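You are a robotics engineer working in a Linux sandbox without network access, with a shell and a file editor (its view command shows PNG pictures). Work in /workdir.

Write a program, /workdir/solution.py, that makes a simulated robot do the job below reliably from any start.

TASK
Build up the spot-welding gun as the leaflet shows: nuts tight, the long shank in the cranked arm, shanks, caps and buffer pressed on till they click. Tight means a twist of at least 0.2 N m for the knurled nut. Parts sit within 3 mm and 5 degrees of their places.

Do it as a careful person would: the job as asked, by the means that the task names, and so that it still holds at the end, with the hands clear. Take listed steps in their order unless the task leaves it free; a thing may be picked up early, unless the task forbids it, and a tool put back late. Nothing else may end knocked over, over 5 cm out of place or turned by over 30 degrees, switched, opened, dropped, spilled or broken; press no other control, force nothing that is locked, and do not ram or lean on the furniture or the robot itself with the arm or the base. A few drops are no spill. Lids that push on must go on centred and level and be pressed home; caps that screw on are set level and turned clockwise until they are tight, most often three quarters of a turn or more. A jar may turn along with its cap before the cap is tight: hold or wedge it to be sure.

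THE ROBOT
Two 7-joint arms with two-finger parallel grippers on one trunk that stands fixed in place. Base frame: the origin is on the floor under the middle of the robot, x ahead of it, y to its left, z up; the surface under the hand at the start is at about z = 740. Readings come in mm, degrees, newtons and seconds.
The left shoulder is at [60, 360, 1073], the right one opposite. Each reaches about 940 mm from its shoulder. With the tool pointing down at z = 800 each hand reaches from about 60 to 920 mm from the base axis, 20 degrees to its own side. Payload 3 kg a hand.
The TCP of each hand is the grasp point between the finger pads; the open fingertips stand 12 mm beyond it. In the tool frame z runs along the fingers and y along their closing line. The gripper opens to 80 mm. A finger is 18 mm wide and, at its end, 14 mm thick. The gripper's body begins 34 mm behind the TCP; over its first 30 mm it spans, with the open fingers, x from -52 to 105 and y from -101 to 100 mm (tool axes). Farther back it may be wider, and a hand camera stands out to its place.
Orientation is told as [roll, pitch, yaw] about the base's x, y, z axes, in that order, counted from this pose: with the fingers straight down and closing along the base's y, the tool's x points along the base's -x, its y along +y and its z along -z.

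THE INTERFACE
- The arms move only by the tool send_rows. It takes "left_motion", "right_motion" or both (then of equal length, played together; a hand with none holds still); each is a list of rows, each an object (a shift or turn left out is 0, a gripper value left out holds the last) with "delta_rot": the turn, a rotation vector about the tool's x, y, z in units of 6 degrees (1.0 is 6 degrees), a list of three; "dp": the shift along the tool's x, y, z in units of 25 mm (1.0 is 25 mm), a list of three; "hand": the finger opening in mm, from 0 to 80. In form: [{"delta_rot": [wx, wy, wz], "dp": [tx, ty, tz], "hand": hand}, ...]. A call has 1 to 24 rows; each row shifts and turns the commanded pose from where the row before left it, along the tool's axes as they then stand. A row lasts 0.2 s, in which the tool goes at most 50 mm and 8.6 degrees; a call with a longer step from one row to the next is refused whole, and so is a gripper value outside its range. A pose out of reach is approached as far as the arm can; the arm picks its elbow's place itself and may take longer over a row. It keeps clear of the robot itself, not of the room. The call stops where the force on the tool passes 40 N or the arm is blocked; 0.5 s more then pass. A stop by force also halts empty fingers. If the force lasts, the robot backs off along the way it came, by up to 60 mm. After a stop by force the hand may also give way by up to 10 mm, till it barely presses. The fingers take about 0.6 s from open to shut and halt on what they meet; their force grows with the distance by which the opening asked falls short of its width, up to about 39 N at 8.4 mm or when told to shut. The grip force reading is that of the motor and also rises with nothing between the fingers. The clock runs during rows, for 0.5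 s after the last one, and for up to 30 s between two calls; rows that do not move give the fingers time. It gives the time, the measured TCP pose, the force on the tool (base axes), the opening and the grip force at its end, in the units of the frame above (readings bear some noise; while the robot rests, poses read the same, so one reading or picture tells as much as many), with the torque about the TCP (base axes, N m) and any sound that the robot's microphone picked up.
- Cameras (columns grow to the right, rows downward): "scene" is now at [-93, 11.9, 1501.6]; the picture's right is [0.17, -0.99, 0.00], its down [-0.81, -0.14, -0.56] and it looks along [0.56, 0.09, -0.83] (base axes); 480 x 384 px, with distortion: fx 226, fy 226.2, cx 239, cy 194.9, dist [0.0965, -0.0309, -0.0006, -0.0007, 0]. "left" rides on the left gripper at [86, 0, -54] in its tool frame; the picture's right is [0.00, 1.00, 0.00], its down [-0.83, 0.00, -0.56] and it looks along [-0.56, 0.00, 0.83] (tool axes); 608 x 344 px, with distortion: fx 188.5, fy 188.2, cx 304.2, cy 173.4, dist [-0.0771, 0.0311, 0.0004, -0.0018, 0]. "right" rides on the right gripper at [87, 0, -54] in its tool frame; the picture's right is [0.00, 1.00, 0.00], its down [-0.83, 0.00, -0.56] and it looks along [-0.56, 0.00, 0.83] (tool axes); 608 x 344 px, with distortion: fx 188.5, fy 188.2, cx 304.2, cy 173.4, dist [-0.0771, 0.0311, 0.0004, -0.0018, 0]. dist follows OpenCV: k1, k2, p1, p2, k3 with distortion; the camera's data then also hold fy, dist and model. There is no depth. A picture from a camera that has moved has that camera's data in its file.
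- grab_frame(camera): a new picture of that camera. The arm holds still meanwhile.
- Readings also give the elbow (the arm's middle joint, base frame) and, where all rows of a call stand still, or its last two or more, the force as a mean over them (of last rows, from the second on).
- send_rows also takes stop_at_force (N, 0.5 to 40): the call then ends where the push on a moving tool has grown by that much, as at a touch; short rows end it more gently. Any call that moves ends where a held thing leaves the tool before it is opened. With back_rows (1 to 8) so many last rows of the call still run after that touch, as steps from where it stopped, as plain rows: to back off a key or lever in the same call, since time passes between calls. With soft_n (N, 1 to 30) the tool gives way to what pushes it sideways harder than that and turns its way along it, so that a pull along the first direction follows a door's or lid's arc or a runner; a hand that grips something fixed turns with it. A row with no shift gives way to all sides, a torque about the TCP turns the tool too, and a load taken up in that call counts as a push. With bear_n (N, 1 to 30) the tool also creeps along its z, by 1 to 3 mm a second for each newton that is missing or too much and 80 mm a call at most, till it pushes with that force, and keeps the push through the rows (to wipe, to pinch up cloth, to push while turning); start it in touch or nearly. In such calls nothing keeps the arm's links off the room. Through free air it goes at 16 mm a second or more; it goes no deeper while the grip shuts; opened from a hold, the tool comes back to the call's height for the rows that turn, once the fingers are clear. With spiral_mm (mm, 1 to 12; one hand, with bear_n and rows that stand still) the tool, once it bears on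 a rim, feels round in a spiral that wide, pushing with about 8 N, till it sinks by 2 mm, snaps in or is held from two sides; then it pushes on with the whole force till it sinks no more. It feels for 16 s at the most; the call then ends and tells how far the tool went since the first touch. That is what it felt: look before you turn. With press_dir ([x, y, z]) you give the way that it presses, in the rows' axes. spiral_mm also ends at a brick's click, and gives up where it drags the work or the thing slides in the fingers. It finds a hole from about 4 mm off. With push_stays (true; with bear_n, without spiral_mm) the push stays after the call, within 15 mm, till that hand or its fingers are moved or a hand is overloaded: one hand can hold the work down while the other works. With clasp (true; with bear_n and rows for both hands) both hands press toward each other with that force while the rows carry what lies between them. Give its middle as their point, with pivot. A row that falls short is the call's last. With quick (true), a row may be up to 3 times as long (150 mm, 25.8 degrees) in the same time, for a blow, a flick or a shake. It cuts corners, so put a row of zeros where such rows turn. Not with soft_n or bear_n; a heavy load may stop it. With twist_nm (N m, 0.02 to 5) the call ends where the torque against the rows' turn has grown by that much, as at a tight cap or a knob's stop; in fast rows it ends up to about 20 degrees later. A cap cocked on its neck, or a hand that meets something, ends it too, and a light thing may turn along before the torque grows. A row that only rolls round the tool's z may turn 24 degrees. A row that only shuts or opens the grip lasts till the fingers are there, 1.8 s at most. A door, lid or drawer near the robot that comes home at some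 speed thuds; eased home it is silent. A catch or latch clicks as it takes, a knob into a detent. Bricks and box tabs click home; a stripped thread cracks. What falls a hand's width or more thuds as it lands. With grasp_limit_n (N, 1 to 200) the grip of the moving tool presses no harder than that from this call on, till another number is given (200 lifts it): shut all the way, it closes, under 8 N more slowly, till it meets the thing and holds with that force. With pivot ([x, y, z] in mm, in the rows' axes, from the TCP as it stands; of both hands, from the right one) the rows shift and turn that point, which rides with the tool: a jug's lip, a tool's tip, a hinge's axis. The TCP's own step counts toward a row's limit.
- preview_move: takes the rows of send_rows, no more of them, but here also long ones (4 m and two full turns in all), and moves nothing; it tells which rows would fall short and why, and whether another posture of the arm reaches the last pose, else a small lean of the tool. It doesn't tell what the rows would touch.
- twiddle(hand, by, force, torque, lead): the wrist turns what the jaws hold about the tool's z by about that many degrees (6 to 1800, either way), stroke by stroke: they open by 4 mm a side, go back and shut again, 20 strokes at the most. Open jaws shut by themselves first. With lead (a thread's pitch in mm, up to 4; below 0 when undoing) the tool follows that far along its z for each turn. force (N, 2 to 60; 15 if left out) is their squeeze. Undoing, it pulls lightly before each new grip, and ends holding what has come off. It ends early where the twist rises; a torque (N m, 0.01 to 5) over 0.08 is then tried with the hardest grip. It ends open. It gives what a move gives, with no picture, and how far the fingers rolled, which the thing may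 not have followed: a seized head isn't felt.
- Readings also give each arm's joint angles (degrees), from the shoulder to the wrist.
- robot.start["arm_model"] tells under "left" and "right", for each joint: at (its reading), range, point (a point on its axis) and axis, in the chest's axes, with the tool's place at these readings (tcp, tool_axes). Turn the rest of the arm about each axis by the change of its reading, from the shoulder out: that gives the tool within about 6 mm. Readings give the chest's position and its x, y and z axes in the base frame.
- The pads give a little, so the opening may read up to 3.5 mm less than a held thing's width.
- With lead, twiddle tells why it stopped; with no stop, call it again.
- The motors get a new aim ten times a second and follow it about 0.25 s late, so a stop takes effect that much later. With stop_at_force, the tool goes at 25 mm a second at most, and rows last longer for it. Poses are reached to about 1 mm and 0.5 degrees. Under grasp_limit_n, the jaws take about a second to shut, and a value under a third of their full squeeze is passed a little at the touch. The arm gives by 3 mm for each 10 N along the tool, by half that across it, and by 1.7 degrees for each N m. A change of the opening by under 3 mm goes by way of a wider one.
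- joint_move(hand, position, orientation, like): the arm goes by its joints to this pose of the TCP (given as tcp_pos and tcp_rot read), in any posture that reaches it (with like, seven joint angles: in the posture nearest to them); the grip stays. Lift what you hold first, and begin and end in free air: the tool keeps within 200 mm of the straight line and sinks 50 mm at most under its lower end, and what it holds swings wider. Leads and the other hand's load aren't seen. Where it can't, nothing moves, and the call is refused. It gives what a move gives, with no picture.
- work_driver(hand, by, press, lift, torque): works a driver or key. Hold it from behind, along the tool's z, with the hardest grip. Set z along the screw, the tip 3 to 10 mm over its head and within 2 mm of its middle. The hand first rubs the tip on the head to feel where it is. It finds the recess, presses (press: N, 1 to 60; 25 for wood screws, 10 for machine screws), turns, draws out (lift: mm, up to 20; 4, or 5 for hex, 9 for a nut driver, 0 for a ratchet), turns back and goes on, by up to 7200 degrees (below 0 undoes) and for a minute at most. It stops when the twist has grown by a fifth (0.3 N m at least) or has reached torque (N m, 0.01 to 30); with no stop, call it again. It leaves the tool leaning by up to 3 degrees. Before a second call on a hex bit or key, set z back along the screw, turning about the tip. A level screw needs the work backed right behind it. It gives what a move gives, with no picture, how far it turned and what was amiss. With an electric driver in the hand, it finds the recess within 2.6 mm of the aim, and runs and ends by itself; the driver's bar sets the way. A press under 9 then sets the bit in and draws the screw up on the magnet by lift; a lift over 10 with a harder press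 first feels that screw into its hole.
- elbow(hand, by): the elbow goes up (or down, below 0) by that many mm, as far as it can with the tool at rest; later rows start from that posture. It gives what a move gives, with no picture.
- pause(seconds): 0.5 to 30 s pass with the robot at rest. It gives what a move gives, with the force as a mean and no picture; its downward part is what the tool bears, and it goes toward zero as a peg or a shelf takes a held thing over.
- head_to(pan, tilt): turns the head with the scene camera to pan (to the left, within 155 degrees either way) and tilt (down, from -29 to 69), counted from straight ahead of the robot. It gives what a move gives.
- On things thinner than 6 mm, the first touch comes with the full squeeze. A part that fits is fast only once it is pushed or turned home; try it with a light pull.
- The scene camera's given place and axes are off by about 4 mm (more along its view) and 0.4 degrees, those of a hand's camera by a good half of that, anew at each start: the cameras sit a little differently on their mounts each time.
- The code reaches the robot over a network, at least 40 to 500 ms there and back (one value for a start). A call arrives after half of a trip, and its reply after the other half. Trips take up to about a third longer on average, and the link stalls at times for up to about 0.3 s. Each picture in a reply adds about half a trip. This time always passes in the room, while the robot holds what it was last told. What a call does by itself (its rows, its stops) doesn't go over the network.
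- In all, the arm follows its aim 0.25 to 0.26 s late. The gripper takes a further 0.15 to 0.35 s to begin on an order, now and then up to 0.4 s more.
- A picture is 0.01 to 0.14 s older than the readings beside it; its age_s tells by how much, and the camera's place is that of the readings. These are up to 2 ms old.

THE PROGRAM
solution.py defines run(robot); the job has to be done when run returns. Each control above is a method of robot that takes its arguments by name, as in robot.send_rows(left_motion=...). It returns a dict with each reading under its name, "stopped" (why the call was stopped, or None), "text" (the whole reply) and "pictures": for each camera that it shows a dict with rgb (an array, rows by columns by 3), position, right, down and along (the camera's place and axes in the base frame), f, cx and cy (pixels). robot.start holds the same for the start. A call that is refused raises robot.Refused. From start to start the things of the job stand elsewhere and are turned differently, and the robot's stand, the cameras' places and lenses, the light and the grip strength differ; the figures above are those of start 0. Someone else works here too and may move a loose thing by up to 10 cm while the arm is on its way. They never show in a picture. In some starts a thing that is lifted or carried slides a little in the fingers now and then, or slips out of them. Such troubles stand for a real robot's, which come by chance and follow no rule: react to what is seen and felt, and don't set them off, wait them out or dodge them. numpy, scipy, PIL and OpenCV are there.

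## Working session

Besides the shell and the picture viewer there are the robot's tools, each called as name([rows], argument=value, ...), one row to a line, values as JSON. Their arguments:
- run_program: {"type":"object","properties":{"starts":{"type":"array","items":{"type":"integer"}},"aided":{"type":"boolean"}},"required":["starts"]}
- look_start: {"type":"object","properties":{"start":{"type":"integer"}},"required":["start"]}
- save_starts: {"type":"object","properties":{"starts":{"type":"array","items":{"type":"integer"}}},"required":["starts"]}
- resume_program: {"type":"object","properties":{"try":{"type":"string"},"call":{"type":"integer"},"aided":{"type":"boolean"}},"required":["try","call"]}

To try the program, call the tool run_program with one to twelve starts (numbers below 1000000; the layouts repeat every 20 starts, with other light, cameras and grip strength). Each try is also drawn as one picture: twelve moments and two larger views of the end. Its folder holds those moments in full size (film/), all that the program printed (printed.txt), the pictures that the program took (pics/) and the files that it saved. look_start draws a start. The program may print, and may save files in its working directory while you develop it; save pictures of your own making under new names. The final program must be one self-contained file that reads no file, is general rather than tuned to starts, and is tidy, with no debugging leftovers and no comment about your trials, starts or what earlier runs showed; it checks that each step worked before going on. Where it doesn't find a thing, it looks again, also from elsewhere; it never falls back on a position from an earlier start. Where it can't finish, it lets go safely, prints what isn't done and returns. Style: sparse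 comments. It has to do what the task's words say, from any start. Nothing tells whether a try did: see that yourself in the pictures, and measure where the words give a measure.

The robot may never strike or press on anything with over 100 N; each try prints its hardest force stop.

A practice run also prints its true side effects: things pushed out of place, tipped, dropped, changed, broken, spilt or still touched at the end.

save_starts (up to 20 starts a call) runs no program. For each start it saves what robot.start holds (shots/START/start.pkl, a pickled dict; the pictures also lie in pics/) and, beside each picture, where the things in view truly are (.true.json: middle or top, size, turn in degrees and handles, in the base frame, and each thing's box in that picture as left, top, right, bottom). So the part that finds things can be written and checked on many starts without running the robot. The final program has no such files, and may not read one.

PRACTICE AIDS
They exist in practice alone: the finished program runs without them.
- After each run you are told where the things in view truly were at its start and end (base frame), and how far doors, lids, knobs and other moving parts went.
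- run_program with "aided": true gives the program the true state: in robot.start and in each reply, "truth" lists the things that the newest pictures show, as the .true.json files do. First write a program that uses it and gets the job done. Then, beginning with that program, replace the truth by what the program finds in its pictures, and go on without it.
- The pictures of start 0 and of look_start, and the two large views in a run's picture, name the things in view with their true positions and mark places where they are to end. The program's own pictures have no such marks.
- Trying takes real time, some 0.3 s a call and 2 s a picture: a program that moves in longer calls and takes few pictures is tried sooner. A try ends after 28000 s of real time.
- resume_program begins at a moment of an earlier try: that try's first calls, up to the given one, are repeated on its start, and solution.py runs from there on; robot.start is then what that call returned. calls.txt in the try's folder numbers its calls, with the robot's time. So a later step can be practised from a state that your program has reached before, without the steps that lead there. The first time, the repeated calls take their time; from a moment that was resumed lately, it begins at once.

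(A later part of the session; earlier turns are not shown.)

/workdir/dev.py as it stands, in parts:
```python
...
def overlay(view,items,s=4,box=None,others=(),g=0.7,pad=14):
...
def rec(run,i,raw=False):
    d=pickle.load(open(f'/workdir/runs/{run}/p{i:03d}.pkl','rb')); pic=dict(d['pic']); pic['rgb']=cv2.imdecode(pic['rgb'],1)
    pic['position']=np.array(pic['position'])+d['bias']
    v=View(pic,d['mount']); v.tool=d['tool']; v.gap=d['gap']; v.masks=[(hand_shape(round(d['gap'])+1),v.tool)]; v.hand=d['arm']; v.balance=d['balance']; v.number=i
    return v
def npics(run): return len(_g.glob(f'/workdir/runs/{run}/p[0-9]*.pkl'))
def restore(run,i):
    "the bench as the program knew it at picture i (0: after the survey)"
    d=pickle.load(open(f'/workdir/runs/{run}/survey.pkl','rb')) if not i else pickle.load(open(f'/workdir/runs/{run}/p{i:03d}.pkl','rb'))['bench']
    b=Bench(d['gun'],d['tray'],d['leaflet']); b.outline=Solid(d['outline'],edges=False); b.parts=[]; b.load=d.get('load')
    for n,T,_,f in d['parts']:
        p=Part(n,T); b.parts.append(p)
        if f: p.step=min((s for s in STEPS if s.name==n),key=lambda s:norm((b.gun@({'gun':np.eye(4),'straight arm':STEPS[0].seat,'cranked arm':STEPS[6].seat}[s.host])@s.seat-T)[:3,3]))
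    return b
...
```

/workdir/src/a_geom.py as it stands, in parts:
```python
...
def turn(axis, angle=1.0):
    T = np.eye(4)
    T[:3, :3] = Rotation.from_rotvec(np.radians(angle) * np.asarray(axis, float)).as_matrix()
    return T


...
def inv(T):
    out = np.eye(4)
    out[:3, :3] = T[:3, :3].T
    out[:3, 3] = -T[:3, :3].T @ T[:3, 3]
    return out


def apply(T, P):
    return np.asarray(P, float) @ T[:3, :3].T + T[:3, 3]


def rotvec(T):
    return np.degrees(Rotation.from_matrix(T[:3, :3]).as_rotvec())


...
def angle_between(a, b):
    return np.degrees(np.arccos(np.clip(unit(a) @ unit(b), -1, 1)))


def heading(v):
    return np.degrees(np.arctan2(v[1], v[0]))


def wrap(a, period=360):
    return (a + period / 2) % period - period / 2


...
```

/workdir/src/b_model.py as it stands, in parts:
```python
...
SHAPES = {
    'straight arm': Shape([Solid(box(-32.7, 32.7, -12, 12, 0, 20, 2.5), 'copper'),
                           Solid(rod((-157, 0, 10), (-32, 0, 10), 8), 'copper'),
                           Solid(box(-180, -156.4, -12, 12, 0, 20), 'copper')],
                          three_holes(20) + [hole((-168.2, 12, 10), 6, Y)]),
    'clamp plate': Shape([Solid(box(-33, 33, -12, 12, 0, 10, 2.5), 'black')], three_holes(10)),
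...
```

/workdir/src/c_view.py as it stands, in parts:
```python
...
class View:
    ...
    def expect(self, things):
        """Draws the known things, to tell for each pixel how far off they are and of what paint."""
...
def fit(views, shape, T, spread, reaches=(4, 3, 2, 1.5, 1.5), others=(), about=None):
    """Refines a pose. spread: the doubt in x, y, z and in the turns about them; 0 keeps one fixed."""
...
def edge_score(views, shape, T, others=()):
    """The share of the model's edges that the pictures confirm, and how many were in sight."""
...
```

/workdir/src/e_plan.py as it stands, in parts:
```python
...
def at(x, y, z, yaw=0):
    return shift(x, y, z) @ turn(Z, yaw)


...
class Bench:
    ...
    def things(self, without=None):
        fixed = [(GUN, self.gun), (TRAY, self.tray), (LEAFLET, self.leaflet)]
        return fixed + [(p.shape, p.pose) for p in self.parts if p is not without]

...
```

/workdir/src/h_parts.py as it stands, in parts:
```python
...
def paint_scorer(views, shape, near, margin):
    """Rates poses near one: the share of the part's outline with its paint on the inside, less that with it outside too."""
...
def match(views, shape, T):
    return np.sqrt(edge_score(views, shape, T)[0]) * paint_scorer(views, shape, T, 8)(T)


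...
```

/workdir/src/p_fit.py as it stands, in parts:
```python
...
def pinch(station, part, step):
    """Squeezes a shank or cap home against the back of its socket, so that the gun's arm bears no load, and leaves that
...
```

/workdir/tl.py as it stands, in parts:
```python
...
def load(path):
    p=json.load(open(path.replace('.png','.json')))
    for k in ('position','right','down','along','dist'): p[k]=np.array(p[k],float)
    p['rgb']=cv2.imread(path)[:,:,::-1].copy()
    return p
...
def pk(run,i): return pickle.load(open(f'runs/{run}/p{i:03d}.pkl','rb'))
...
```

View /workdir/v/a.png

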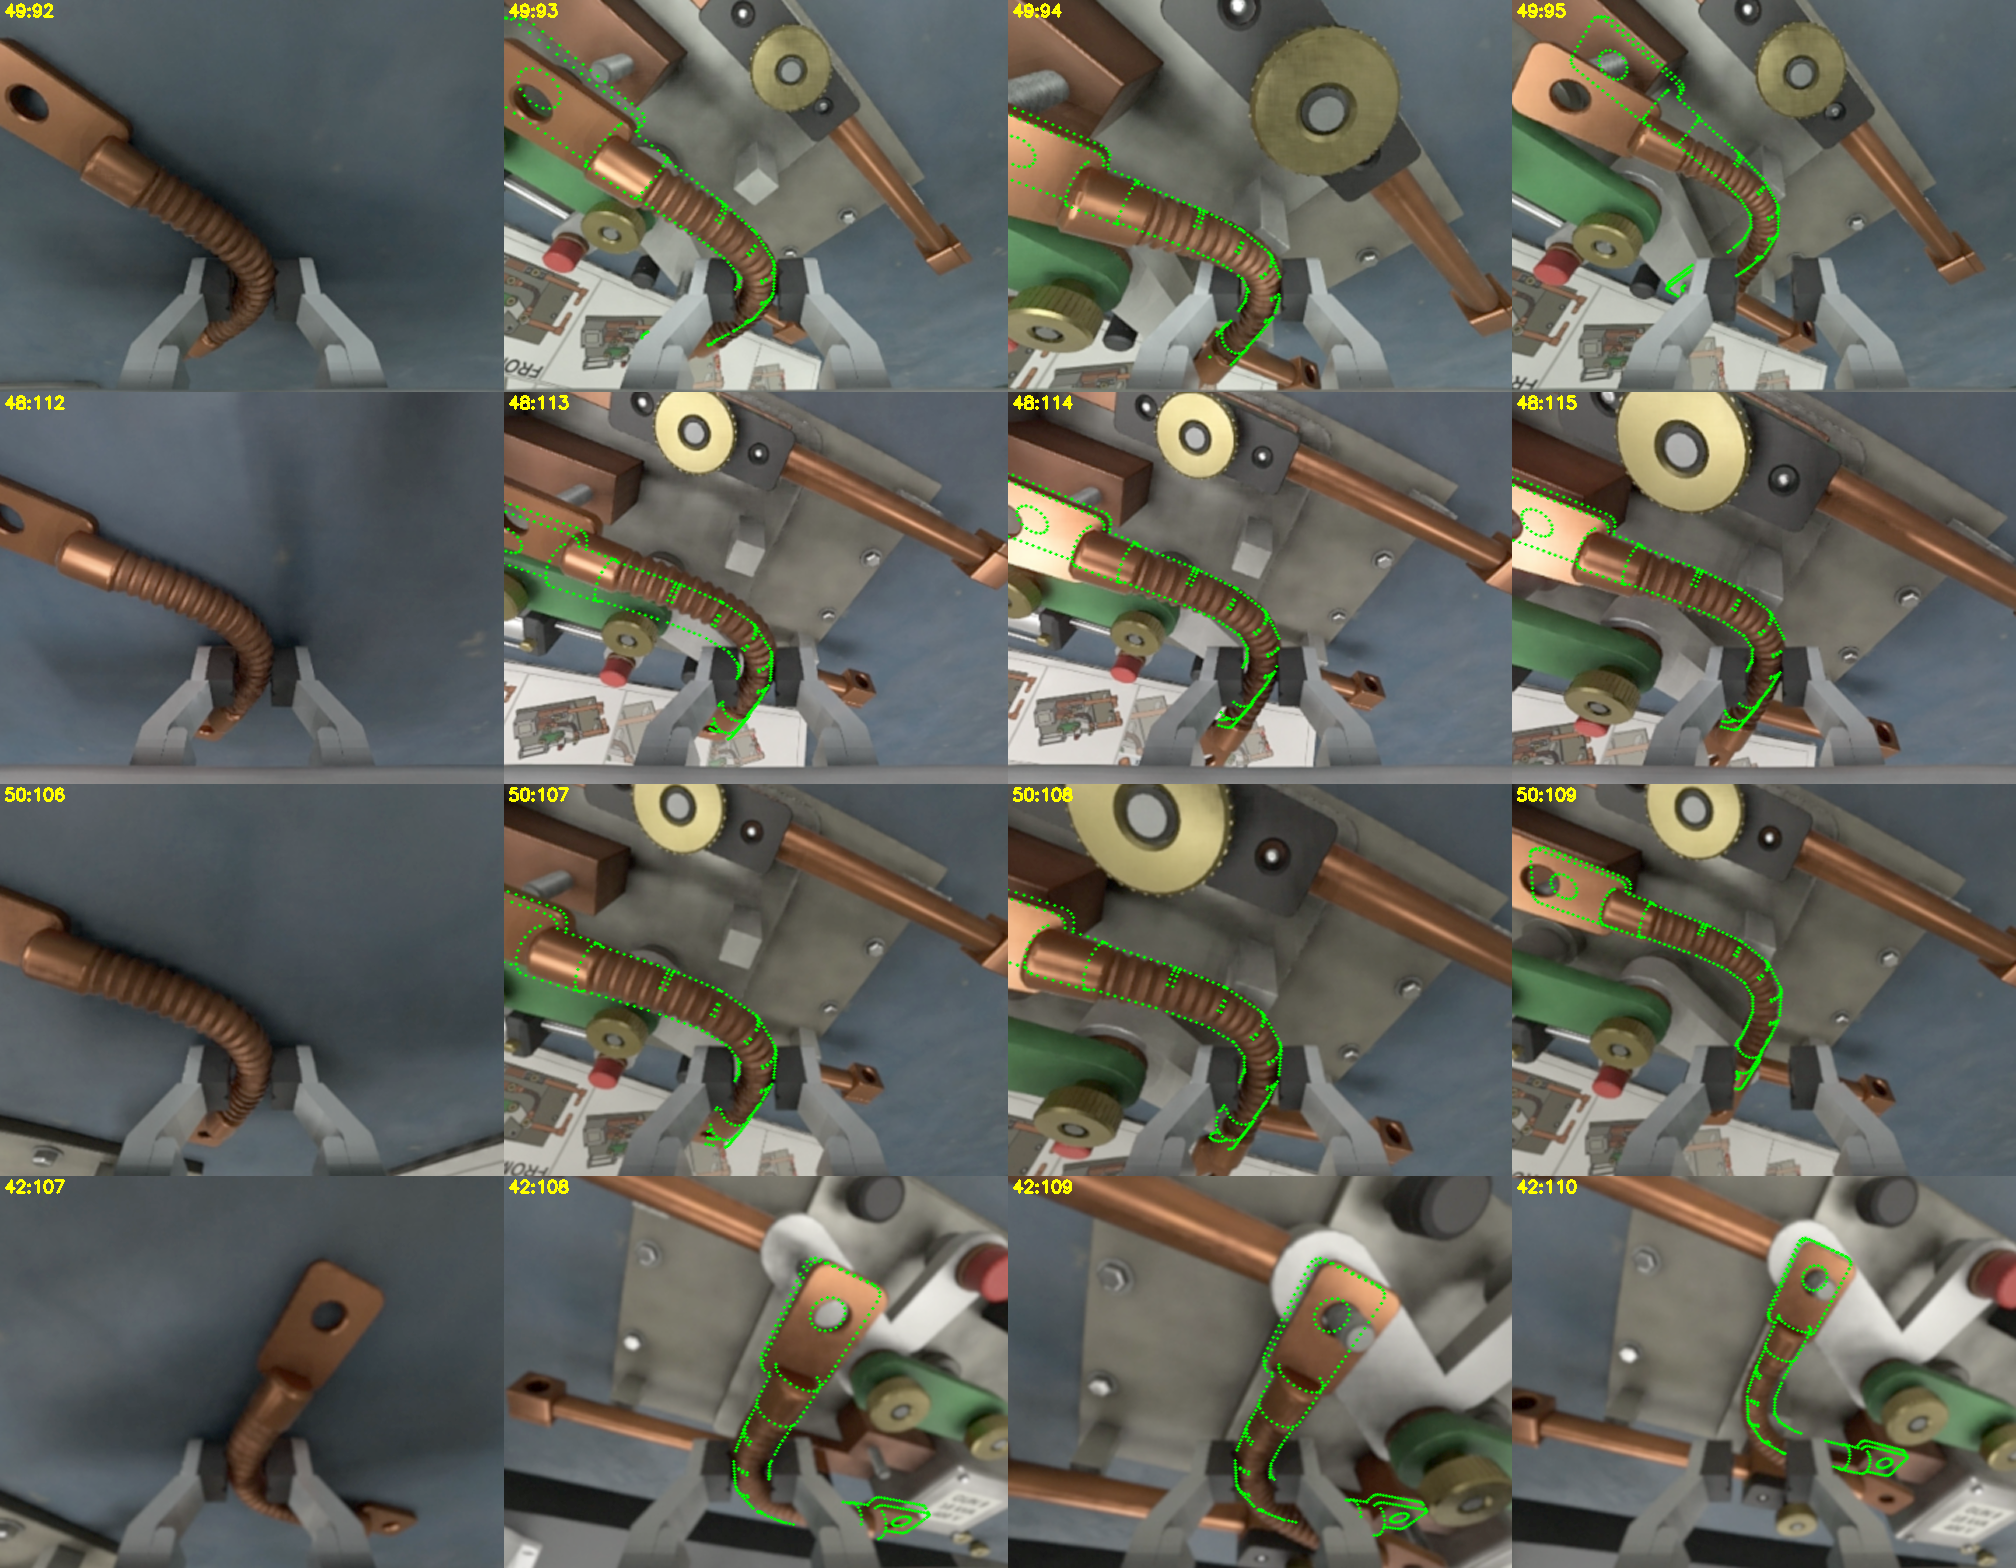

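```bash
cd /workdir && cat src/c_view.py src/h_parts.py
```

```text
# ---------------------------------------------------------------- pictures and model fitting

PAINTS = [None, 'bench', 'steel', 'white', 'silver', 'grey', 'black', 'copper', 'brass', 'red', 'green']


@functools.cache
def lens_rays(size, f, c, dist):
    """The direction of every second pixel, in the camera's frame."""
    uv = np.stack(np.meshgrid(np.arange(0.5, size[0], 2), np.arange(0.5, size[1], 2)), -1).reshape(-1, 1, 2)
    K = np.array([[f[0], 0, c[0]], [0, f[1], c[1]], [0, 0, 1]])
    xy = cv2.undistortPointsIter(uv, K, np.array(dist), None, None, (3, 30, 1e-6))[:, 0]
    return unit(np.c_[xy, np.ones(len(xy))])


class View:
    """A picture with its camera. `mount` corrects the camera's given pose."""

    def __init__(self, pic, mount=None, masks=()):
        self.img = cv2.GaussianBlur(np.asarray(pic['rgb'], np.float32), (0, 0), 0.6)
        self.size = np.array(self.img.shape[1::-1])
        self.f = np.array([pic['f'], pic.get('fy', pic['f'])], float)
        self.c = np.array([pic['cx'], pic['cy']], float)
        self.dist = np.array(pic.get('dist', np.zeros(5)), float)
        u, _, v = np.linalg.svd(np.array([pic['right'], pic['down'], pic['along']], float).T)
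        self.given = shift(pic['position'])
        self.given[:3, :3] = u @ v
        self.T = self.given if mount is None else self.given @ mount
        self.masks = list(masks)
        self.balance = self.depth = self.expected = None

    @property
    def eye(self):
        return self.T[:3, 3]

    def pixels(self, C):
        """Pixels of points given in the camera's frame."""
        depth = np.maximum(C[..., 2], 0.2 * norm(C))
        k1, k2, p1, p2, k3 = self.dist.tolist()
        x, y = C[..., 0] / depth, C[..., 1] / depth
        r2 = np.minimum(x * x + y * y, 4.5)
        g = 1 + r2 * (k1 + r2 * (k2 + r2 * k3)) + 2 * (p1 * y + p2 * x)
        return np.stack([(x * g + p2 * r2) * self.f[0] + self.c[0], (y * g + p1 * r2) * self.f[1] + self.c[1]], -1)

    def project(self, P):
        return self.pixels(apply(inv(self.T), P))

    def expect(self, things):
        """Draws the known things, to tell for each pixel how far off they are and of what paint."""
        rays = lens_rays(*map(tuple, (self.size, self.f, self.c, self.dist)))
        depth = (BENCH_LEVEL - self.eye[2]) / np.minimum(rays @ self.T[2, :3], -0.01)
        paint = np.full(len(rays), PAINTS.index('bench'), np.uint8)
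        for shape, T in self.masks + list(things):
            seat = inv(T) @ self.T
            to_centre = apply(inv(seat), shape.centre)
            near = np.flatnonzero(rays @ to_centre > np.sqrt(max(to_centre @ to_centre - shape.radius ** 2, 0))
                                  - 1e3 * (norm(to_centre) < shape.radius))
            turned = rays[near] @ seat[:3, :3].T
            for solid in shape.solids:
                entry = solid.entry(seat[:3, 3], turned)
                paint[near[entry < depth[near]]] = PAINTS.index(solid.paint)
                depth[near] = np.minimum(depth[near], entry)
        self.depth, self.expected = (cv2.resize(a.reshape(self.size[1] // 2, -1), self.size, interpolation=cv2.INTER_NEAREST)
                                     for a in (depth.astype(np.float32), paint))
        return self

    def window(self, low, high):
        cut = np.s_[low[1]:high[1], low[0]:high[0]]
        return SimpleNamespace(img=self.img[cut], depth=self.depth[cut], expected=self.expected[cut], balance=self.balance)

    def sample(self, uv, img=None):
        uv = np.asarray(uv, np.float32)
        img = self.img if img is None else img
        count = uv.size // 2
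        flat = np.resize(uv, (count // 1024 + 1, min(count + 1, 1024), 2))
        out = cv2.remap(img, flat, None, cv2.INTER_LINEAR, borderMode=cv2.BORDER_REPLICATE)
        return out.reshape((-1,) + img.shape[2:])[:count].reshape(uv.shape[:-1] + img.shape[2:])

    def holds(self, uv, border=3):
        inside = (uv > border) & (uv < self.size - 1 - border)
        return inside[..., 0] & inside[..., 1]

    def sees(self, P, others=(), border=3):
        """Which points lie in the picture with none of the (shape, pose) pairs in front of them."""
        uv = self.project(P)
        ok = self.holds(uv, border) & ((P - self.eye) @ self.T[:3, 2] > 10)
        if self.depth is not None:
            ok &= norm(P - self.eye) < self.sample(uv, self.depth) + 4
        for shape, T in list(others) + (self.masks if self.depth is None else []):
            if ok.any():
                back = inv(T)
                ok[ok] = ~shape.blocks(apply(back, self.eye), apply(back, P[ok]))
        return ok

    def edge_profiles(self, P, T, reach):
        """Colour contrast across the model's edges, at half-pixel steps out to +-reach."""
        uv = self.project(P)
        along = unit(self.project(P + 0.2 * T) - uv)
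        across = along[:, ::-1] * (1, -1)
        steps = np.arange(-2 * reach - 2, 2 * reach + 3) / 2
        line = uv[:, None] + steps[:, None] * across[:, None]
        colour = np.mean([self.sample(line + k * along[:, None]) for k in (-1, 0, 1)], 0)
        slope = norm(colour[:, 2:] - colour[:, :-2])
        return uv, across, steps[1:-1], slope, slope / (norm(colour.mean(1))[:, None] + 40)

    def find_edges(self, P, T, reach):
        """For each model edge point: the pixel of the likeliest picture edge, its normal and a weight."""
        uv, across, steps, slope, contrast = self.edge_profiles(P, T, reach)
        peak = (slope[:, 1:-1] >= slope[:, :-2]) & (slope[:, 1:-1] > slope[:, 2:])
        strength = contrast[:, 1:-1] / (contrast[:, 1:-1] + 0.12) * peak
        k = (strength * np.exp(-0.5 * (steps[1:-1] / reach) ** 2)).argmax(1)
        i = np.arange(len(P))
        a, b, c = slope[i, k], slope[i, k + 1], slope[i, k + 2]
        offset = steps[k + 1] + 0.25 * np.clip((a - c) / np.minimum(a - 2 * b + c, -1e-6), -1, 1)
        return uv + offset[:, None] * across, across, np.maximum(strength[i, k] - 0.1, 0)


def seen_edges(view, shape, T, others=(), most=350):
    index = shape.visible_edges(apply(inv(T), view.eye))
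    index = index[view.sees(apply(T, shape.P[index]), others)]
    return index[np.linspace(0, len(index) - 1, min(most, len(index))).astype(int)]


def align(scene, spread, reaches, others=()):
    """Fits parameters so that model edges fall on picture edges.

    scene(x) lists (view, camera pose, shape, pose); spread is the prior's width for each parameter.
    """
    x = np.zeros(len(spread))
    prior = np.diag(1 / np.asarray(spread, float) ** 2)
    for reach in reaches:
        found = []
        for view, camera, shape, T in scene(x):
            view.T = camera
            index = seen_edges(view, shape, T, others)
            edges = len(index) and view.find_edges(apply(T, shape.P[index]), shape.T[index] @ T[:3, :3].T, reach)
            found.append((index, edges))
        if sum(len(index) for index, _ in found) < 10:
            break

        def misfit(x):
            return np.concatenate([((view.pixels(apply(inv(camera) @ T, shape.P[index])) - e[0]) * e[1]).sum(1)
                                   for (view, camera, shape, T), (index, e) in zip(scene(x), found) if e])

        weight = np.concatenate([e[2] for _, e in found if e])
        r = misfit(x)
        J = np.transpose([(misfit(x + 0.01 * d) - r) / 0.01 for d in np.eye(len(x))])
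        step = np.zeros(len(x))
        for _ in range(6):
            w = weight / (1 + ((r + J @ step) / (0.3 * reach)) ** 2)
            step = -np.linalg.solve(J.T @ (J * w[:, None]) + prior, J.T @ (w * r) + prior @ x)
        x = x + step
    return x


def fit(views, shape, T, spread, reaches=(4, 3, 2, 1.5, 1.5), others=(), about=None):
    """Refines a pose. spread: the doubt in x, y, z and in the turns about them; 0 keeps one fixed."""
    spread = np.asarray(spread, float)
    free = np.flatnonzero(spread)
    frame = shift(apply(T, shape.centre)) if about is None else about
    local = inv(frame) @ T

    def posed(x):
        v = np.zeros(6)
        v[free] = x
        return frame @ twist(v) @ local

    return posed(align(lambda x: [(v, v.T, shape, posed(x)) for v in views], spread[free], reaches, others))


def edge_score(views, shape, T, others=()):
    """The share of the model's edges that the pictures confirm, and how many were in sight."""
    hits = []
    for view in views:
        index = seen_edges(view, shape, T, others)
        if len(index):
            P = apply(T, shape.P[index])
            uv, across, weight = view.find_edges(P, shape.T[index] @ T[:3, :3].T, 2)
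            hits.append(np.minimum(weight / 0.25, 1) * np.exp(-(norm(uv - view.project(P)) / 0.9) ** 2))
    return (np.concatenate(hits).mean(), sum(map(len, hits))) if hits else (0.0, 0)


# The paints in front of which each paint does not show.
HIDDEN_BY = {'copper': ['copper'], 'brass': ['brass'], 'red': ['red'], 'green': ['green'], 'black': ['black', 'grey'],
             'grey': ['grey', 'black', 'silver', 'steel'], 'silver': ['grey', 'silver', 'steel', 'white']}
BORES = {'sleeve': 6, 'washer': 6, 'large bush': 6, 'small bush': 4.2, 'nut': 4.2}
CELL = 4


def paints_of(shape):
    return sorted({s.paint for s in shape.solids} & set(HIDDEN_BY))


def evidence(view, paints):
    """For each paint and pixel: whether it shows, and whether it could be told from the known things there."""
    telling = [~np.isin(view.expected, [PAINTS.index(p) for p in HIDDEN_BY[paint] + [None]]) for paint in paints]
    telling = np.dstack([cv2.erode(t.astype(np.float32), np.ones((5, 5))) for t in telling])
    return paint_maps(view, paints), telling


def bench_outline(views):
    """The bench top, as a solid over all the ground that the pictures show in its colour."""
    P = level_grid(100, 1200, -800, 1000, BENCH_LEVEL, 8)
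    votes = np.zeros(P.shape[:2], np.float32)
    for view in views:
        ok = view.sees(P.reshape(-1, 3)).reshape(votes.shape) & (norm(P - view.eye) < 600)
        votes[ok] += view.sample(view.project(P[ok]), paint_maps(view, ['bench'])[..., 0]) - 0.5
    solid = cv2.morphologyEx((votes > 0.2).astype(np.uint8), cv2.MORPH_OPEN, np.ones((4, 4)))
    _, labels, stats, _ = cv2.connectedComponentsWithStats(solid)
    return Solid(prism(P[np.isin(labels, np.flatnonzero(stats[1:, 4] > 400) + 1)][:, :2], 0, 2000), edges=False)


class Volume:
    """Cells of the space over the bench, each with the pictures' agreement that a paint is there."""

    def __init__(self, views, paints, outline, centre, reach, height):
        low = np.maximum(centre - reach, outline.points.min(0))
        high = np.minimum(centre + reach, outline.points.max(0))
        ground = level_grid(low[0], high[0], low[1], high[1], BENCH_LEVEL + CELL / 2, CELL)
        self.size = (*ground.shape[:2], height // CELL)
        ground = ground.reshape(-1, 3).astype(np.float32)
        self.P = (ground[:, None] + CELL * np.outer(range(self.size[2]), Z).astype(np.float32)).reshape(-1, 3)
        over_bench = np.concatenate([outline.distance(rows) < 0 for rows in np.array_split(ground, 20)])
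        doubt, weight = np.zeros((2, len(paints), len(self.P)), np.float32)
        for view in views:
            shows, telling = (maps.transpose(2, 0, 1).copy() for maps in evidence(view, paints))
            for columns in np.array_split(np.flatnonzero(over_bench & (norm(ground - view.eye) < 420)), 12):
                index = (columns[:, None] * self.size[2] + np.arange(self.size[2])).ravel()
                uv, distance = view.project(self.P[index]), norm(self.P[index] - view.eye)
                ok = view.holds(uv) & (distance < np.minimum(view.sample(uv, view.depth) + 2, 400))
                index, uv, nearness = index[ok], uv[ok], (200 / distance[ok]) ** 2
                for k in range(len(paints)):
                    w = view.sample(uv, telling[k]) * nearness
                    doubt[k, index] += w * (1 - view.sample(uv, shows[k]))
                    weight[k, index] += w
        self.cells = {paint: np.exp(-3 * d / (w + 1e-3)) * w / (w + 0.1) for paint, d, w in zip(paints, doubt, weight)}

    def remove(self, part):
        ground = self.P[::self.size[2]] * (1, 1, 0)
        near = np.flatnonzero(norm((ground - part.centre)[:, :2]) < part.shape.radius + 8)
        distance = np.min([part.shape.distance(apply(inv(part.pose), ground[near] + z * Z)) for z in (part.floor + 4, part.centre[2])], 0)
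        for cells in self.cells.values():
            cells.reshape(len(ground), -1)[near[distance < 7]] = 0

    def matches(self, name, rotation):
        """The scores and places at which the part, so turned, fills cells of its paints and has none around it."""
        groups = template(name, rotation)
        paint, inside, _ = groups[0]
        anchor = inside[norm(inside - inside.mean(0)).argmin()]
        strides = np.array([self.size[1] * self.size[2], self.size[2], 1])
        index = np.flatnonzero(self.cells[paint] > 0.4)
        level = index % self.size[2] - anchor[2]
        ok = (level >= 0) & (level + max(g[1][:, 2].max() for g in groups) < self.size[2])
        index, score = index[ok], -0.01 * level[ok]
        for paint, inside, around in groups:
            for probes, weight in ((inside, 1), (around, -1)):
                offsets = (probes - anchor) @ strides
                score += weight / len(groups) / len(probes) * sum(self.cells[paint].take(index + k, mode='clip') for k in offsets)
        return score, self.P[index] - CELL * (anchor + Z / 2)


def standing(name, rotation):
    """The part's pose, so turned, with its middle over the origin and its lowest point at zero."""
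    shape, T = SHAPES[name], turn(Z, rotation[1]) @ turn(X, rotation[0])
    return shift(*-apply(T, shape.centre)[:2], -apply(T, shape.points)[:, 2].min()) @ T


@functools.cache
def template(name, rotation):
    shape, T = SHAPES[name], standing(name, rotation)
    corners = apply(T, shape.points) / CELL
    low, high = np.floor(corners.min(0) - (2, 2, 0)).astype(int), np.ceil(corners.max(0) + (3, 3, 0)).astype(int)
    cells = np.indices(high - low).reshape(3, -1).T + low
    P = apply(inv(T), (cells + Z / 2) * CELL)
    distances = np.array([s.distance(P) for s in shape.solids])
    groups = []
    for paint in paints_of(shape):
        own = distances[[s.paint == paint for s in shape.solids]].min(0)
        inside = cells[(own < 0.5) & (norm(P[:, :2]) >= BORES.get(name, 0))]
        around = cells[(own < 8) & (distances.min(0) > 3.5) & (cells[:, 2] >= inside[:, 2].min()) & (cells[:, 2] <= inside[:, 2].max())]
        groups.append((paint, *(np.random.default_rng(0).permutation(c)[:70] for c in (inside, around))))
    return groups


def rotations(name, tilts):
    yaws = range(0, 360, 20) if name in ROUND else range(0, 180 if name in TWO_WAY else 360, 5)
    return [(tilt, yaw) for tilt in tilts for yaw in ((0,) if name in ROUND and tilt % 180 == 0 else yaws)]


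def candidates(volume, name, tilts, count):
    """The likeliest poses of a part: for each of a few places, the best of each way to lie there."""
    found = []
    for rotation in rotations(name, tilts):
        score, places = volume.matches(name, rotation)
        for _ in range(count):
            if len(score) and score.max() > 0.15:
                k = score.argmax()
                found.append((score[k], rotation, places[k]))
                score[norm((places - places[k])[:, :2]) < 18] = 0
    found.sort(key=lambda f: -f[0])
    for _ in range(count):
        here = [f for f in found if norm((f[2] - found[0][2])[:2]) < 18]
        found = found and [f for f in found if norm((f[2] - found[0][2])[:2]) >= 18]
        taken = []
        for score, (tilt, yaw), place in here:
            alike = [y for t, y in taken if t == tilt]
            if score > here[0][0] - 0.3 and len(alike) < 2 and all(abs(wrap(y - yaw)) > 70 for y in alike):
                taken.append((tilt, yaw))
                yield shift(place) @ standing(name, (tilt, yaw))


def rested(bench, part):
    """The part's pose brought onto each surface under it that is near enough to bear it."""
    levels = [level for level in bench.levels_under(part.centre) if abs(level - part.floor) < 10]
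    return [on_bench(part.shape, part.pose, level) for level in levels] or [part.pose]


def nearest_views(views, point, count):
    seeing = [v for v in views if v.sees((point + 10 * unit(v.eye - point))[None], border=8)[0]]
    return sorted(seeing, key=lambda v: norm(v.eye - point))[:count]


def paint_scorer(views, shape, near, margin):
    """Rates poses near one: the share of the part's outline with its paint on the inside, less that with it outside too."""
    paints, windows = paints_of(shape), []
    for view in views:
        uv = view.project(apply(near, shape.points))
        low, high = (np.clip(corner, 0, view.size).astype(int) for corner in (uv.min(0) - margin, uv.max(0) + margin + 1))
        if (high - low).min() >= 8:
            window = view.window(low, high)
            shows, telling = evidence(window, paints)
            telling *= window.depth[..., None] > norm(apply(near, shape.centre) - view.eye) - shape.radius / 3
            windows.append((view, low, (shows * telling).transpose(2, 0, 1).copy(), telling.transpose(2, 0, 1).copy()))
    ends = np.cumsum([len(s.points) for s in shape.solids])[:-1]

    def score(T):
        total, count = 6.0, 12.0
        for view, low, shows, telling in windows:
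            masks = np.zeros((len(shape.solids), *shows.shape[1:]), np.uint8)
            corners = ((view.project(apply(T, shape.points)) - low) * 8).astype(np.int32)
            for mask, points in zip(masks, np.split(corners, ends)):
                cv2.fillConvexPoly(mask, cv2.convexHull(points), 1, shift=3)
            clear = 1 - cv2.dilate(masks.max(0), np.ones((3, 3)))
            for k, paint in enumerate(paints):
                own = masks[[s.paint == paint for s in shape.solids]].max(0)
                inside, outside = cv2.erode(own, np.ones((3, 3))) > 0, cv2.dilate(own, np.ones((11, 11))) * clear > 0
                total += shows[k][inside].sum()
                count += telling[k][inside].sum() + shows[k][outside].sum()
        return total / count
    return score


def match(views, shape, T):
    return np.sqrt(edge_score(views, shape, T)[0]) * paint_scorer(views, shape, T, 8)(T)


def refined(views, name, T, doubt):
    """The pose that fits the pictures best near T, and how well it fits."""
    shape = SHAPES[name]
    upright = name in ROUND and abs(T[2, 2]) > 0.95
    spread = (doubt, doubt, 0.3, 0, 0, 0 if upright else doubt * 90 / shape.radius)
    T = fit(views, shape, T, spread, (5, 3, 2, 1.5) if doubt > 2 else (2.5, 1.5, 1.5))
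    return T, match(views, shape, T)


def leaning(views, name, T):
    """The same for a part that may lean in any way."""
    shape = SHAPES[name]
    painted, P = paint_scorer(views, shape, T, 28), shape.points - shape.centre
    swings = np.array([min(260 / norm(sideways(P, axis)).max(), 18) for axis in (X, Y, Z)]) * (1, 1, name not in ROUND)

    def varied(T, v):
        return T @ shift(shape.centre) @ twist(v * (2, 2, 2, *swings)) @ shift(-shape.centre)

    T = climb(lambda T: -painted(T), T, varied, 160)[1]
    T = fit(views, shape, T, (2, 2, 2, *swings / 2), (4, 3, 2, 1.5), about=T @ shift(shape.centre))
    return T, match(views, shape, T)


def height_seen(views, shape, seat, top):
    """How well the pictures show the part on the axis of its seat, at most so far up, and its pose there."""
    options = []
    for height in np.arange(0, top + 4, 4):
        pose = fit(views, shape, seat @ shift(0, 0, height), (0.3, 0.3, 2, 0, 0, 0), (3, 2, 1.5), about=seat)
        options.append((match(views, shape, pose) + 0.05 * (height == 0), pose))
    return max(options, key=lambda o: o[0])


def sightings(volume, views, bench, name, count, fallen):
    """The poses in which the pictures may show such a part, each with its quality."""
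    found, shape, step, tilts = [], SHAPES[name], bench.step, RESTS.get(name, (0,))

    def near(T):
        return nearest_views(views, apply(T, shape.centre), 4)

    def note(pose, quality, bonus):
        part = Part(name, pose)
        if bench.admits(part):
            found.append((quality + bonus - 0.05 * min(sum(norm(part.centre - p) < 12 for p in bench.empty_grabs), 2), part))

    if step and step.name == name:
        quality, pose = height_seen(near(bench.seat(step)), shape, bench.seat(step), step.gates[0])
        found.append((quality + 0.05, Part(name, pose)))
    for T in [T for guess in candidates(volume, name, tilts, count) for T in rested(bench, Part(name, guess))]:
        for swing in ((0,) if name in ROUND else (0, 7, -7)) if near(T) else ():
            note(*refined(near(T), name, turned_about(T, apply(T, shape.centre), Z, swing), 3), 0.05 * (T[2, 2] > 0.99))
    if fallen and all(quality < 0.75 for quality, _ in found):
        for T in itertools.islice(candidates(volume, name, {*tilts, *((45, 90, 135) if name in ROUND else (-30, 30))}, 2), 14):
            if len(near(T)) > 1:
                note(*leaning(near(T), name, T), -0.07)
    return found


def identify(bench, views, names, centre, reach, fallen=False, sure=0):
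    """Looks for the named parts among what the bench's known things do not explain; the surest go first."""
    for view in views:
        view.expect(bench.things())
    paints = sorted({paint for name in names for paint in paints_of(SHAPES[name])})
    volume = Volume(views, paints, bench.outline, centre, reach, 112 if fallen else 48)
    names, parts = list(names), []

    @functools.cache
    def seen(name, _known):
        # Shadows look much like the grey sleeve.
        places = 9 if name == 'sleeve' else names.count(name) + 2 if name in ROUND else 1
        return sightings(volume, views, bench, name, places, fallen)

    for needed, large in ((0.5, True), (0.7, False), (0.6, False), (0.52, False), (0.42, True), (0.45, False)):
        found = [f for name in set(names) if (name not in ROUND) == large and needed >= sure for f in seen(name, len(parts))]
        for quality, part in sorted(found, key=lambda f: -f[0]):
            if quality > needed and part.name in names and not any(part.overlaps(other) for other in parts):
                part.pose = refined(nearest_views(views, part.centre, 7), part.name, part.pose, 3)[0]
                parts.append(part)
                names.remove(part.name)
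                volume.remove(part)
    return parts
```

```bash
cd /workdir && cat > s2.py <<'E'
from dev import *
import glob,re
out=[]
for run in sorted(glob.glob('runs/01[257]_*')):
    run=run.split('/')[1]
    for i in range(20,npics(run)+1):
        try: d=pk(run,i)
        except Exception: continue
        b=d.get('bench')
        if not b or not b.get('load'): continue
        for a,(n,held) in b['load'].items():
            if n=='shunt':
                ts=[t for t in d.get('truth') or [] if 'shunt' in t['name']]
                out.append((run,i,held,ts[0] if ts else None))
pickle.dump(out,open('shunt.pkl','wb'))
print(len(out)); print(out[0][3])
for run,i,held,t in out:
    v=rec(run,i); T=v.tool@held
    tcp=apply(inv(held),(0,0,7))
    print(run,i,'pad',tcp.round(0),'cl %.0f'%heading(inv(held)[:3,1]),'gap',v.gap,t and ('%s t%.1f y%.1f'%(t['centre']-apply(T,SHAPES['shunt'].centre),t.get('tilt',0),wrap(t['yaw']-heading(T[:3,0]),180))))
E
PYTHONPATH=.:$PYTHONPATH OMP_NUM_THREADS=1 python s2.py
```

```text
43
{'name': 'braided copper shunt', 'centre': [485.0, 202.0, 845.0], 'size': [121.0, 109.0, 19.0], 'yaw': -91.0, 'tilt': 0, 'foot_top_z': [836.0, 855.0]}
012_start14 82 pad [-87.  11.   5.] cl -134 gap 16.5 [-0.52  2.32 -1.46] t0.0 y-1.0
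012_start17 88 pad [-86.  11.   7.] cl -134 gap 16.3 [1.05 1.35 0.19] t0.0 y0.6
012_start18 115 pad [-86.  10.   7.] cl 46 gap 15.4 [ 0.6   2.07 -3.59] t3.0 y6.6
015_start24 86 pad [-87.  11.   7.] cl 45 gap 16.2 [-0.02  1.5  -0.43] t0.0 y2.0
015_start24 87 pad [-86.  11.   6.] cl 43 gap 16.2 [-0.8  -0.26 -1.07] t1.0 y0.1
015_start25 94 pad [-89.  11.   7.] cl 45 gap 15.8 [-0.53  5.37 -0.89] t0.0 y2.8
015_start25 95 pad [-89.  11.   5.] cl 45 gap 14.9 [-1.88  8.17 15.67] t23.0 y3.8
015_start25 96 pad [-89.  11.   5.] cl 45 gap 15.0 [-1.55  8.19 14.66] t23.0 y4.0
015_start25 107 pad [-87.  11.   6.] cl -134 gap 16.1 [-0.18  2.24 -0.51] t0.0 y1.8
015_start25 108 pad [-87.  11.   5.] cl -134 gap 15.9 [ 0.82  3.29 10.05] t14.0 y3.8
015_start25 114 pad [-75.   3.   8.] cl -110 gap 13.4 [-0.02  1.09 -1.33] t0.0 y1.6
015_start25 115 pad [-74.   4.   9.] cl -112 gap 13.4 [-0.1  -0.57 -0.54] t0.0 y0.3
015_start30 112 pad [-86.  11.   7.] cl -135 gap 16.4 [-1.34  1.28 -0.3 ] t0.0 y0.0
015_start30 113 pad [-85.  11.   7.] cl -135 gap 16.4 [-0.45  0.01 -0.82] t0.0 y0.7
015_start33 93 pad [-87.  11.   6.] cl -134 gap 16.5 [ 1.12  1.52 -1.34] t0.0 y1.5
015_start33 94 pad [-87.  11.   6.] cl -134 gap 16.0 [1.05 3.44 8.9 ] t15.0 y2.3
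015_start33 100 pad [-87.  11.   6.] cl -134 gap 16.5 [ 0.74  1.34 -0.55] t0.0 y1.2
015_start33 101 pad [-86.  12.   7.] cl -136 gap 16.5 [ 0.98 -0.03 -0.53] t0.0 y1.2
015_start39 98 pad [-87.  11.   7.] cl 46 gap 16.1 [ 1.25  0.88 -0.48] t0.0 y1.3
015_start39 99 pad [-86.  11.   6.] cl 44 gap 16.1 [-0.47 -0.67 -1.5 ] t0.0 y0.1
017_start40 103 pad [-87.  11.   6.] cl -135 gap 16.6 [-1.37  1.26 -1.04] t0.0 y0.3
017_start40 104 pad [-86.  12.   6.] cl -135 gap 16.6 [-0.3   0.41 -0.84] t0.0 y-0.1
017_start41 189 pad [-85.  10.   8.] cl -134 gap 16.4 [ 0.15 -0.5  -0.56] t0.0 y-1.6
017_start41 190 pad [-85.  10.   8.] cl -132 gap 16.4 [ 0.2  -0.13 -0.79] t0.0 y0.3
017_start42 108 pad [-96.  22.   5.] cl 22 gap 15.1 [-3.26  1.39  0.46] t1.0 y-3.1
017_start42 109 pad [-95.  23.   4.] cl 22 gap 14.9 [-3.01  2.65 11.29] t14.0 y-3.1
017_start44 85 pad [-85.  10.   5.] cl 47 gap 16.3 [-0.33  0.37 -0.37] t0.0 y1.7
017_start44 86 pad [-85.  11.   5.] cl 46 gap 16.3 [-0.05 -0.15  0.39] t1.0 y1.0
017_start46 86 pad [-86.  10.   7.] cl 46 gap 16.6 [-0.09  1.97 -1.03] t0.0 y2.0
017_start46 87 pad [-86.  10.   6.] cl 45 gap 16.6 [-1.15  0.26 -1.57] t0.0 y-0.0
017_start47 89 pad [-75.   5.   6.] cl -112 gap 13.9 [ 0.54 -0.19 -0.45] t0.0 y-0.2
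017_start47 90 pad [-74.   5.   6.] cl -112 gap 13.9 [ 0.94  0.28 -0.57] t0.0 y0.2
017_start48 113 pad [-94.  20.   7.] cl -157 gap 14.6 [-4.2  -0.84 -1.14] t0.0 y-4.6
017_start48 114 pad [-94.  20.   6.] cl -158 gap 13.8 [-9.48  0.63 12.56] t23.0 y-11.5
017_start48 115 pad [-92.  20.  13.] cl -155 gap 13.7 [-6.23  0.1  20.53] t23.0 y-8.8
017_start49 93 pad [-88.  11.   6.] cl -134 gap 16.2 [ 0.78  4.78 -0.3 ] t0.0 y4.5
017_start49 94 pad [-87.  11.   6.] cl -134 gap 15.1 [-1.51  6.61 20.18] t22.0 y4.1
017_start50 107 pad [-94.  23.   5.] cl -158 gap 15.1 [-1.04 -0.28 -1.04] t0.0 y-3.8
017_start50 108 pad [-94.  23.   5.] cl -157 gap 14.7 [-5.41  1.59 16.65] t24.0 y-8.2
017_start51 101 pad [-86.  11.   7.] cl 46 gap 16.1 [ 0.68  2.25 -0.65] t0.0 y2.7
017_start51 102 pad [-86.  11.   6.] cl 44 gap 16.1 [0.62 0.97 2.13] t5.0 y1.2
017_start51 103 pad [-86.  12.   5.] cl 44 gap 16.1 [-0.09  0.55 -0.77] t1.0 y0.2
017_start51 104 pad [-86.  12.   6.] cl 43 gap 16.1 [ 0.48  0.74 -0.3 ] t1.0 y-0.1
```

```bash
cd /workdir && cat > s3.py <<'E'
from dev import *
from multiprocessing import Pool
data=pickle.load(open('shunt.pkl','rb')); S=SHAPES['shunt']
def job(k):
    run,i,held,t=data[k]; v=rec(run,i); b=restore(run,i); part=next(p for p in b.parts if p.name=='shunt'); v.expect(b.things(part))
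    T0=v.tool@held; pinch=at(*apply(v.tool,(0,0,7)),heading(v.tool[:3,1])-90); t0=time.time()
    def tried(sw,tip): return pinch@turn(Z,sw)@turn(Y,tip)@inv(pinch)@T0
    def fitted(T):
        T=fit([v],S,T,(0.5,0.5,1.5,3,4,5),(5,3,2,1.5,1.5),about=pinch); return match([v],S,T),T
    painted=paint_scorer([v],S,T0,200)
    gs=sorted(itertools.product(range(-8,9,2),range(-28,29,4)),key=lambda g:-painted(tried(*g)))
    res=[(*fitted(tried(*g)),g) for g in [(0,0),(3,0),(-3,0)]+gs[:6]]
    q0=res[0][0]; q,T,g=max(res,key=lambda r:r[0])
    s='%s %d q0 %.2f q %.2f es %.2f g%s rot %s | %s t%d/%d y%.1f  %.1fs'%(run[:3]+run[-3:],i,q0,q,edge_score([v],S,T)[0],g,rotvec(inv(pinch)@T@inv(T0)@pinch).round(1),(t['centre']-apply(T,S.centre)).round(1),angle_between(T[:3,2],Z),t['tilt'],wrap(t['yaw']-heading(T[:3,0]),180),time.time()-t0)
    return s,overlay(v,[(S,T)],1.0,np.array([64,20,544,340]))
with Pool(8) as p: R=p.map(job,range(len(data)))
for s,_ in R: print(s)
pickle.dump(R,open('s3.pkl','wb'))
E
nproc; PYTHONPATH=.:$PYTHONPATH OMP_NUM_THREADS=1 python s3.py
```

```text
2
012t14 82 q0 0.67 q 0.70 es 0.54 g(2, -4) rot [-0.2 -2.   0.8] | [-0.9  1.2 -1.6] t2/0 y-1.8  4.4s
012t17 88 q0 0.75 q 0.75 es 0.62 g(2, 0) rot [-2.2 -0.8  0.5] | [ 0.8  0.4 -1.3] t2/0 y0.2  5.3s
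012t18 115 q0 0.30 q 0.64 es 0.53 g(6, 0) rot [-3.1  0.6  5.7] | [-2.4 -1.6 -2. ] t3/3 y0.9  4.0s
015t24 86 q0 0.68 q 0.68 es 0.57 g(3, 0) rot [0.2 0.  1.8] | [-1.1  0.1 -1.4] t0/0 y0.1  4.0s
015t24 87 q0 0.69 q 0.69 es 0.59 g(0, 0) rot [0.8 0.4 0.5] | [-0.9 -0.6 -2. ] t0/1 y-0.4  4.0s
015t25 94 q0 0.39 q 0.61 es 0.47 g(4, -4) rot [ 2.2 -1.3  4.6] | [-3.2  1.7 -2.9] t2/0 y-1.7  3.4s
015t25 95 q0 0.40 q 0.41 es 0.30 g(0, 8) rot [0.2 9.  0.8] | [-2.4  8.1 16. ] t8/23 y2.6  4.1s
015t25 96 q0 0.41 q 0.43 es 0.30 g(8, 12) rot [-0.   9.8  7.9] | [-5.9  3.7 14.7] t9/23 y-4.3  4.4s
015t25 107 q0 0.54 q 0.72 es 0.59 g(0, 4) rot [-2.1 -0.6  1.7] | [-0.9  0.5 -1.9] t2/0 y0.1  4.0s
015t25 108 q0 0.25 q 0.55 es 0.35 g(2, 16) rot [-7.1 13.2  2.6] | [-0.6  0.7  4.7] t15/14 y0.6  5.0s
015t25 114 q0 0.72 q 0.72 es 0.61 g(2, -4) rot [-1.3  0.7  1.7] | [-0.3 -0.4 -1.7] t1/0 y-0.1  4.7s
015t25 115 q0 0.74 q 0.75 es 0.61 g(3, 0) rot [-1.1  0.8 -0.1] | [-0.1 -0.6 -1.4] t1/0 y0.4  4.2s
015t30 112 q0 0.76 q 0.76 es 0.66 g(2, -4) rot [-1.8 -0.7 -0.1] | [-0.7  0.8 -1.6] t1/0 y0.1  3.3s
015t30 113 q0 0.79 q 0.80 es 0.67 g(2, -4) rot [-2.  -0.7  0. ] | [-0.4 -0.1 -2.4] t2/0 y0.7  3.3s
015t33 93 q0 0.58 q 0.75 es 0.62 g(2, 0) rot [-1.8 -0.6  1.5] | [ 0.1  0.2 -2.3] t1/0 y-0.1  4.9s
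015t33 94 q0 0.28 q 0.51 es 0.34 g(2, 12) rot [-4.9  9.9  3.7] | [-1.2  0.4  6.1] t11/15 y-1.7  4.2s
015t33 100 q0 0.74 q 0.75 es 0.61 g(2, -4) rot [-2.5 -1.   1.2] | [ 0.8 -0.  -1.7] t2/0 y-0.0  3.8s
015t33 101 q0 0.76 q 0.76 es 0.61 g(0, 0) rot [-2.  -0.7  0.2] | [ 1.1 -0.3 -2.3] t2/0 y1.0  3.4s
015t39 98 q0 0.70 q 0.70 es 0.57 g(2, 0) rot [0.1 0.1 1.7] | [ 0.  -0.6 -1.4] t0/0 y-0.4  5.0s
015t39 99 q0 0.74 q 0.74 es 0.60 g(0, 0) rot [-0.2 -0.1 -0.1] | [-0.4 -0.7 -1.7] t0/0 y0.2  3.9s
017t40 103 q0 0.75 q 0.75 es 0.62 g(0, 0) rot [-1.8 -0.8 -0. ] | [-1.   0.5 -2.5] t1/0 y0.3  3.9s
017t40 104 q0 0.79 q 0.79 es 0.67 g(0, 0) rot [-1.8 -0.5  0. ] | [-0.2  0.4 -2.3] t2/0 y-0.1  4.6s
017t41 189 q0 0.74 q 0.75 es 0.63 g(2, -4) rot [-2.1 -0.9 -1.2] | [ 0.7 -0.1 -2.3] t1/0 y-0.3  5.6s
017t41 190 q0 0.75 q 0.76 es 0.62 g(2, -4) rot [-1.6 -0.7  0.1] | [ 0.  -0.2 -2.1] t1/0 y0.2  4.2s
017t42 108 q0 0.47 q 0.64 es 0.51 g(-2, 0) rot [ 0.2 -0.9 -2.7] | [-0.6  0.9  0.3] t0/1 y-0.4  5.0s
017t42 109 q0 0.42 q 0.51 es 0.34 g(-3, 0) rot [ 2.5  1.  -2.1] | [-1.1  2.5  9.6] t2/14 y-1.0  4.2s
017t44 85 q0 0.70 q 0.70 es 0.56 g(0, 0) rot [ 0.2 -1.   1.1] | [-0.6 -0.3 -0.6] t0/0 y0.6  2.0s
017t44 86 q0 0.71 q 0.71 es 0.57 g(2, 0) rot [0.3 0.4 1. ] | [ 0.  -0.8 -0.5] t0/1 y0.1  3.9s
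017t46 86 q0 0.69 q 0.70 es 0.57 g(2, 0) rot [0.3 0.1 1.6] | [-1.1  0.3 -2. ] t0/0 y0.4  3.6s
017t46 87 q0 0.73 q 0.73 es 0.59 g(-2, -4) rot [0.4 0.3 0.1] | [-1.1  0.1 -2.3] t0/0 y-0.1  4.2s
017t47 89 q0 0.73 q 0.73 es 0.64 g(0, 0) rot [-0.9  0.8 -0.3] | [ 0.9 -0.4 -1.2] t1/0 y0.2  4.9s
017t47 90 q0 0.74 q 0.74 es 0.62 g(2, -4) rot [-1.1  0.7 -0.1] | [ 0.9  0.3 -1.6] t1/0 y0.3  3.9s
017t48 113 q0 0.33 q 0.68 es 0.52 g(-6, 0) rot [-2.4 -2.5 -4.5] | [-0.1  0.  -1.8] t3/0 y-0.1  3.9s
017t48 114 q0 0.24 q 0.45 es 0.34 g(4, -28) rot [  1.5 -28.7   2.1] | [-10.4   0.3   9.9] t28/23 y-16.4  3.4s
017t48 115 q0 0.56 q 0.56 es 0.44 g(6, -12) rot [-2.5 -9.2  2.4] | [-8.2 -1.6 16. ] t9/23 y-11.3  3.9s
017t49 93 q0 0.47 q 0.75 es 0.63 g(3, 0) rot [-2.5 -1.1  3.8] | [-0.6  1.3 -2.3] t2/0 y0.7  2.0s
017t49 94 q0 0.21 q 0.48 es 0.36 g(8, 8) rot [-1.7  8.4  8.9] | [-6.9  0.3 19.7] t8/22 y-5.1  3.9s
017t50 107 q0 0.57 q 0.68 es 0.53 g(-4, 0) rot [ 0.8 -0.4 -2.6] | [ 1.   0.4 -1.7] t0/0 y-1.2  1.3s
017t50 108 q0 0.52 q 0.57 es 0.43 g(4, -8) rot [-1.6 -8.6  2.4] | [-6.8  0.5 14.7] t8/24 y-10.7  3.9s
017t51 101 q0 0.66 q 0.72 es 0.59 g(3, 0) rot [-0.1  0.1  2.9] | [-0.3  0.4 -1.4] t0/0 y-0.1  1.7s
017t51 102 q0 0.71 q 0.73 es 0.59 g(-2, -4) rot [ 3.3 -2.1  0.5] | [ 0.8  0.8 -1.2] t3/5 y0.7  3.7s
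017t51 103 q0 0.73 q 0.73 es 0.60 g(0, 0) rot [1.4 0.3 0.6] | [-0.   0.1 -1.7] t1/1 y-0.4  1.8s
017t51 104 q0 0.71 q 0.72 es 0.58 g(2, 4) rot [-0.   1.4  0.2] | [ 0.5  0.6 -0.2] t1/1 y-0.3  1.6s
```

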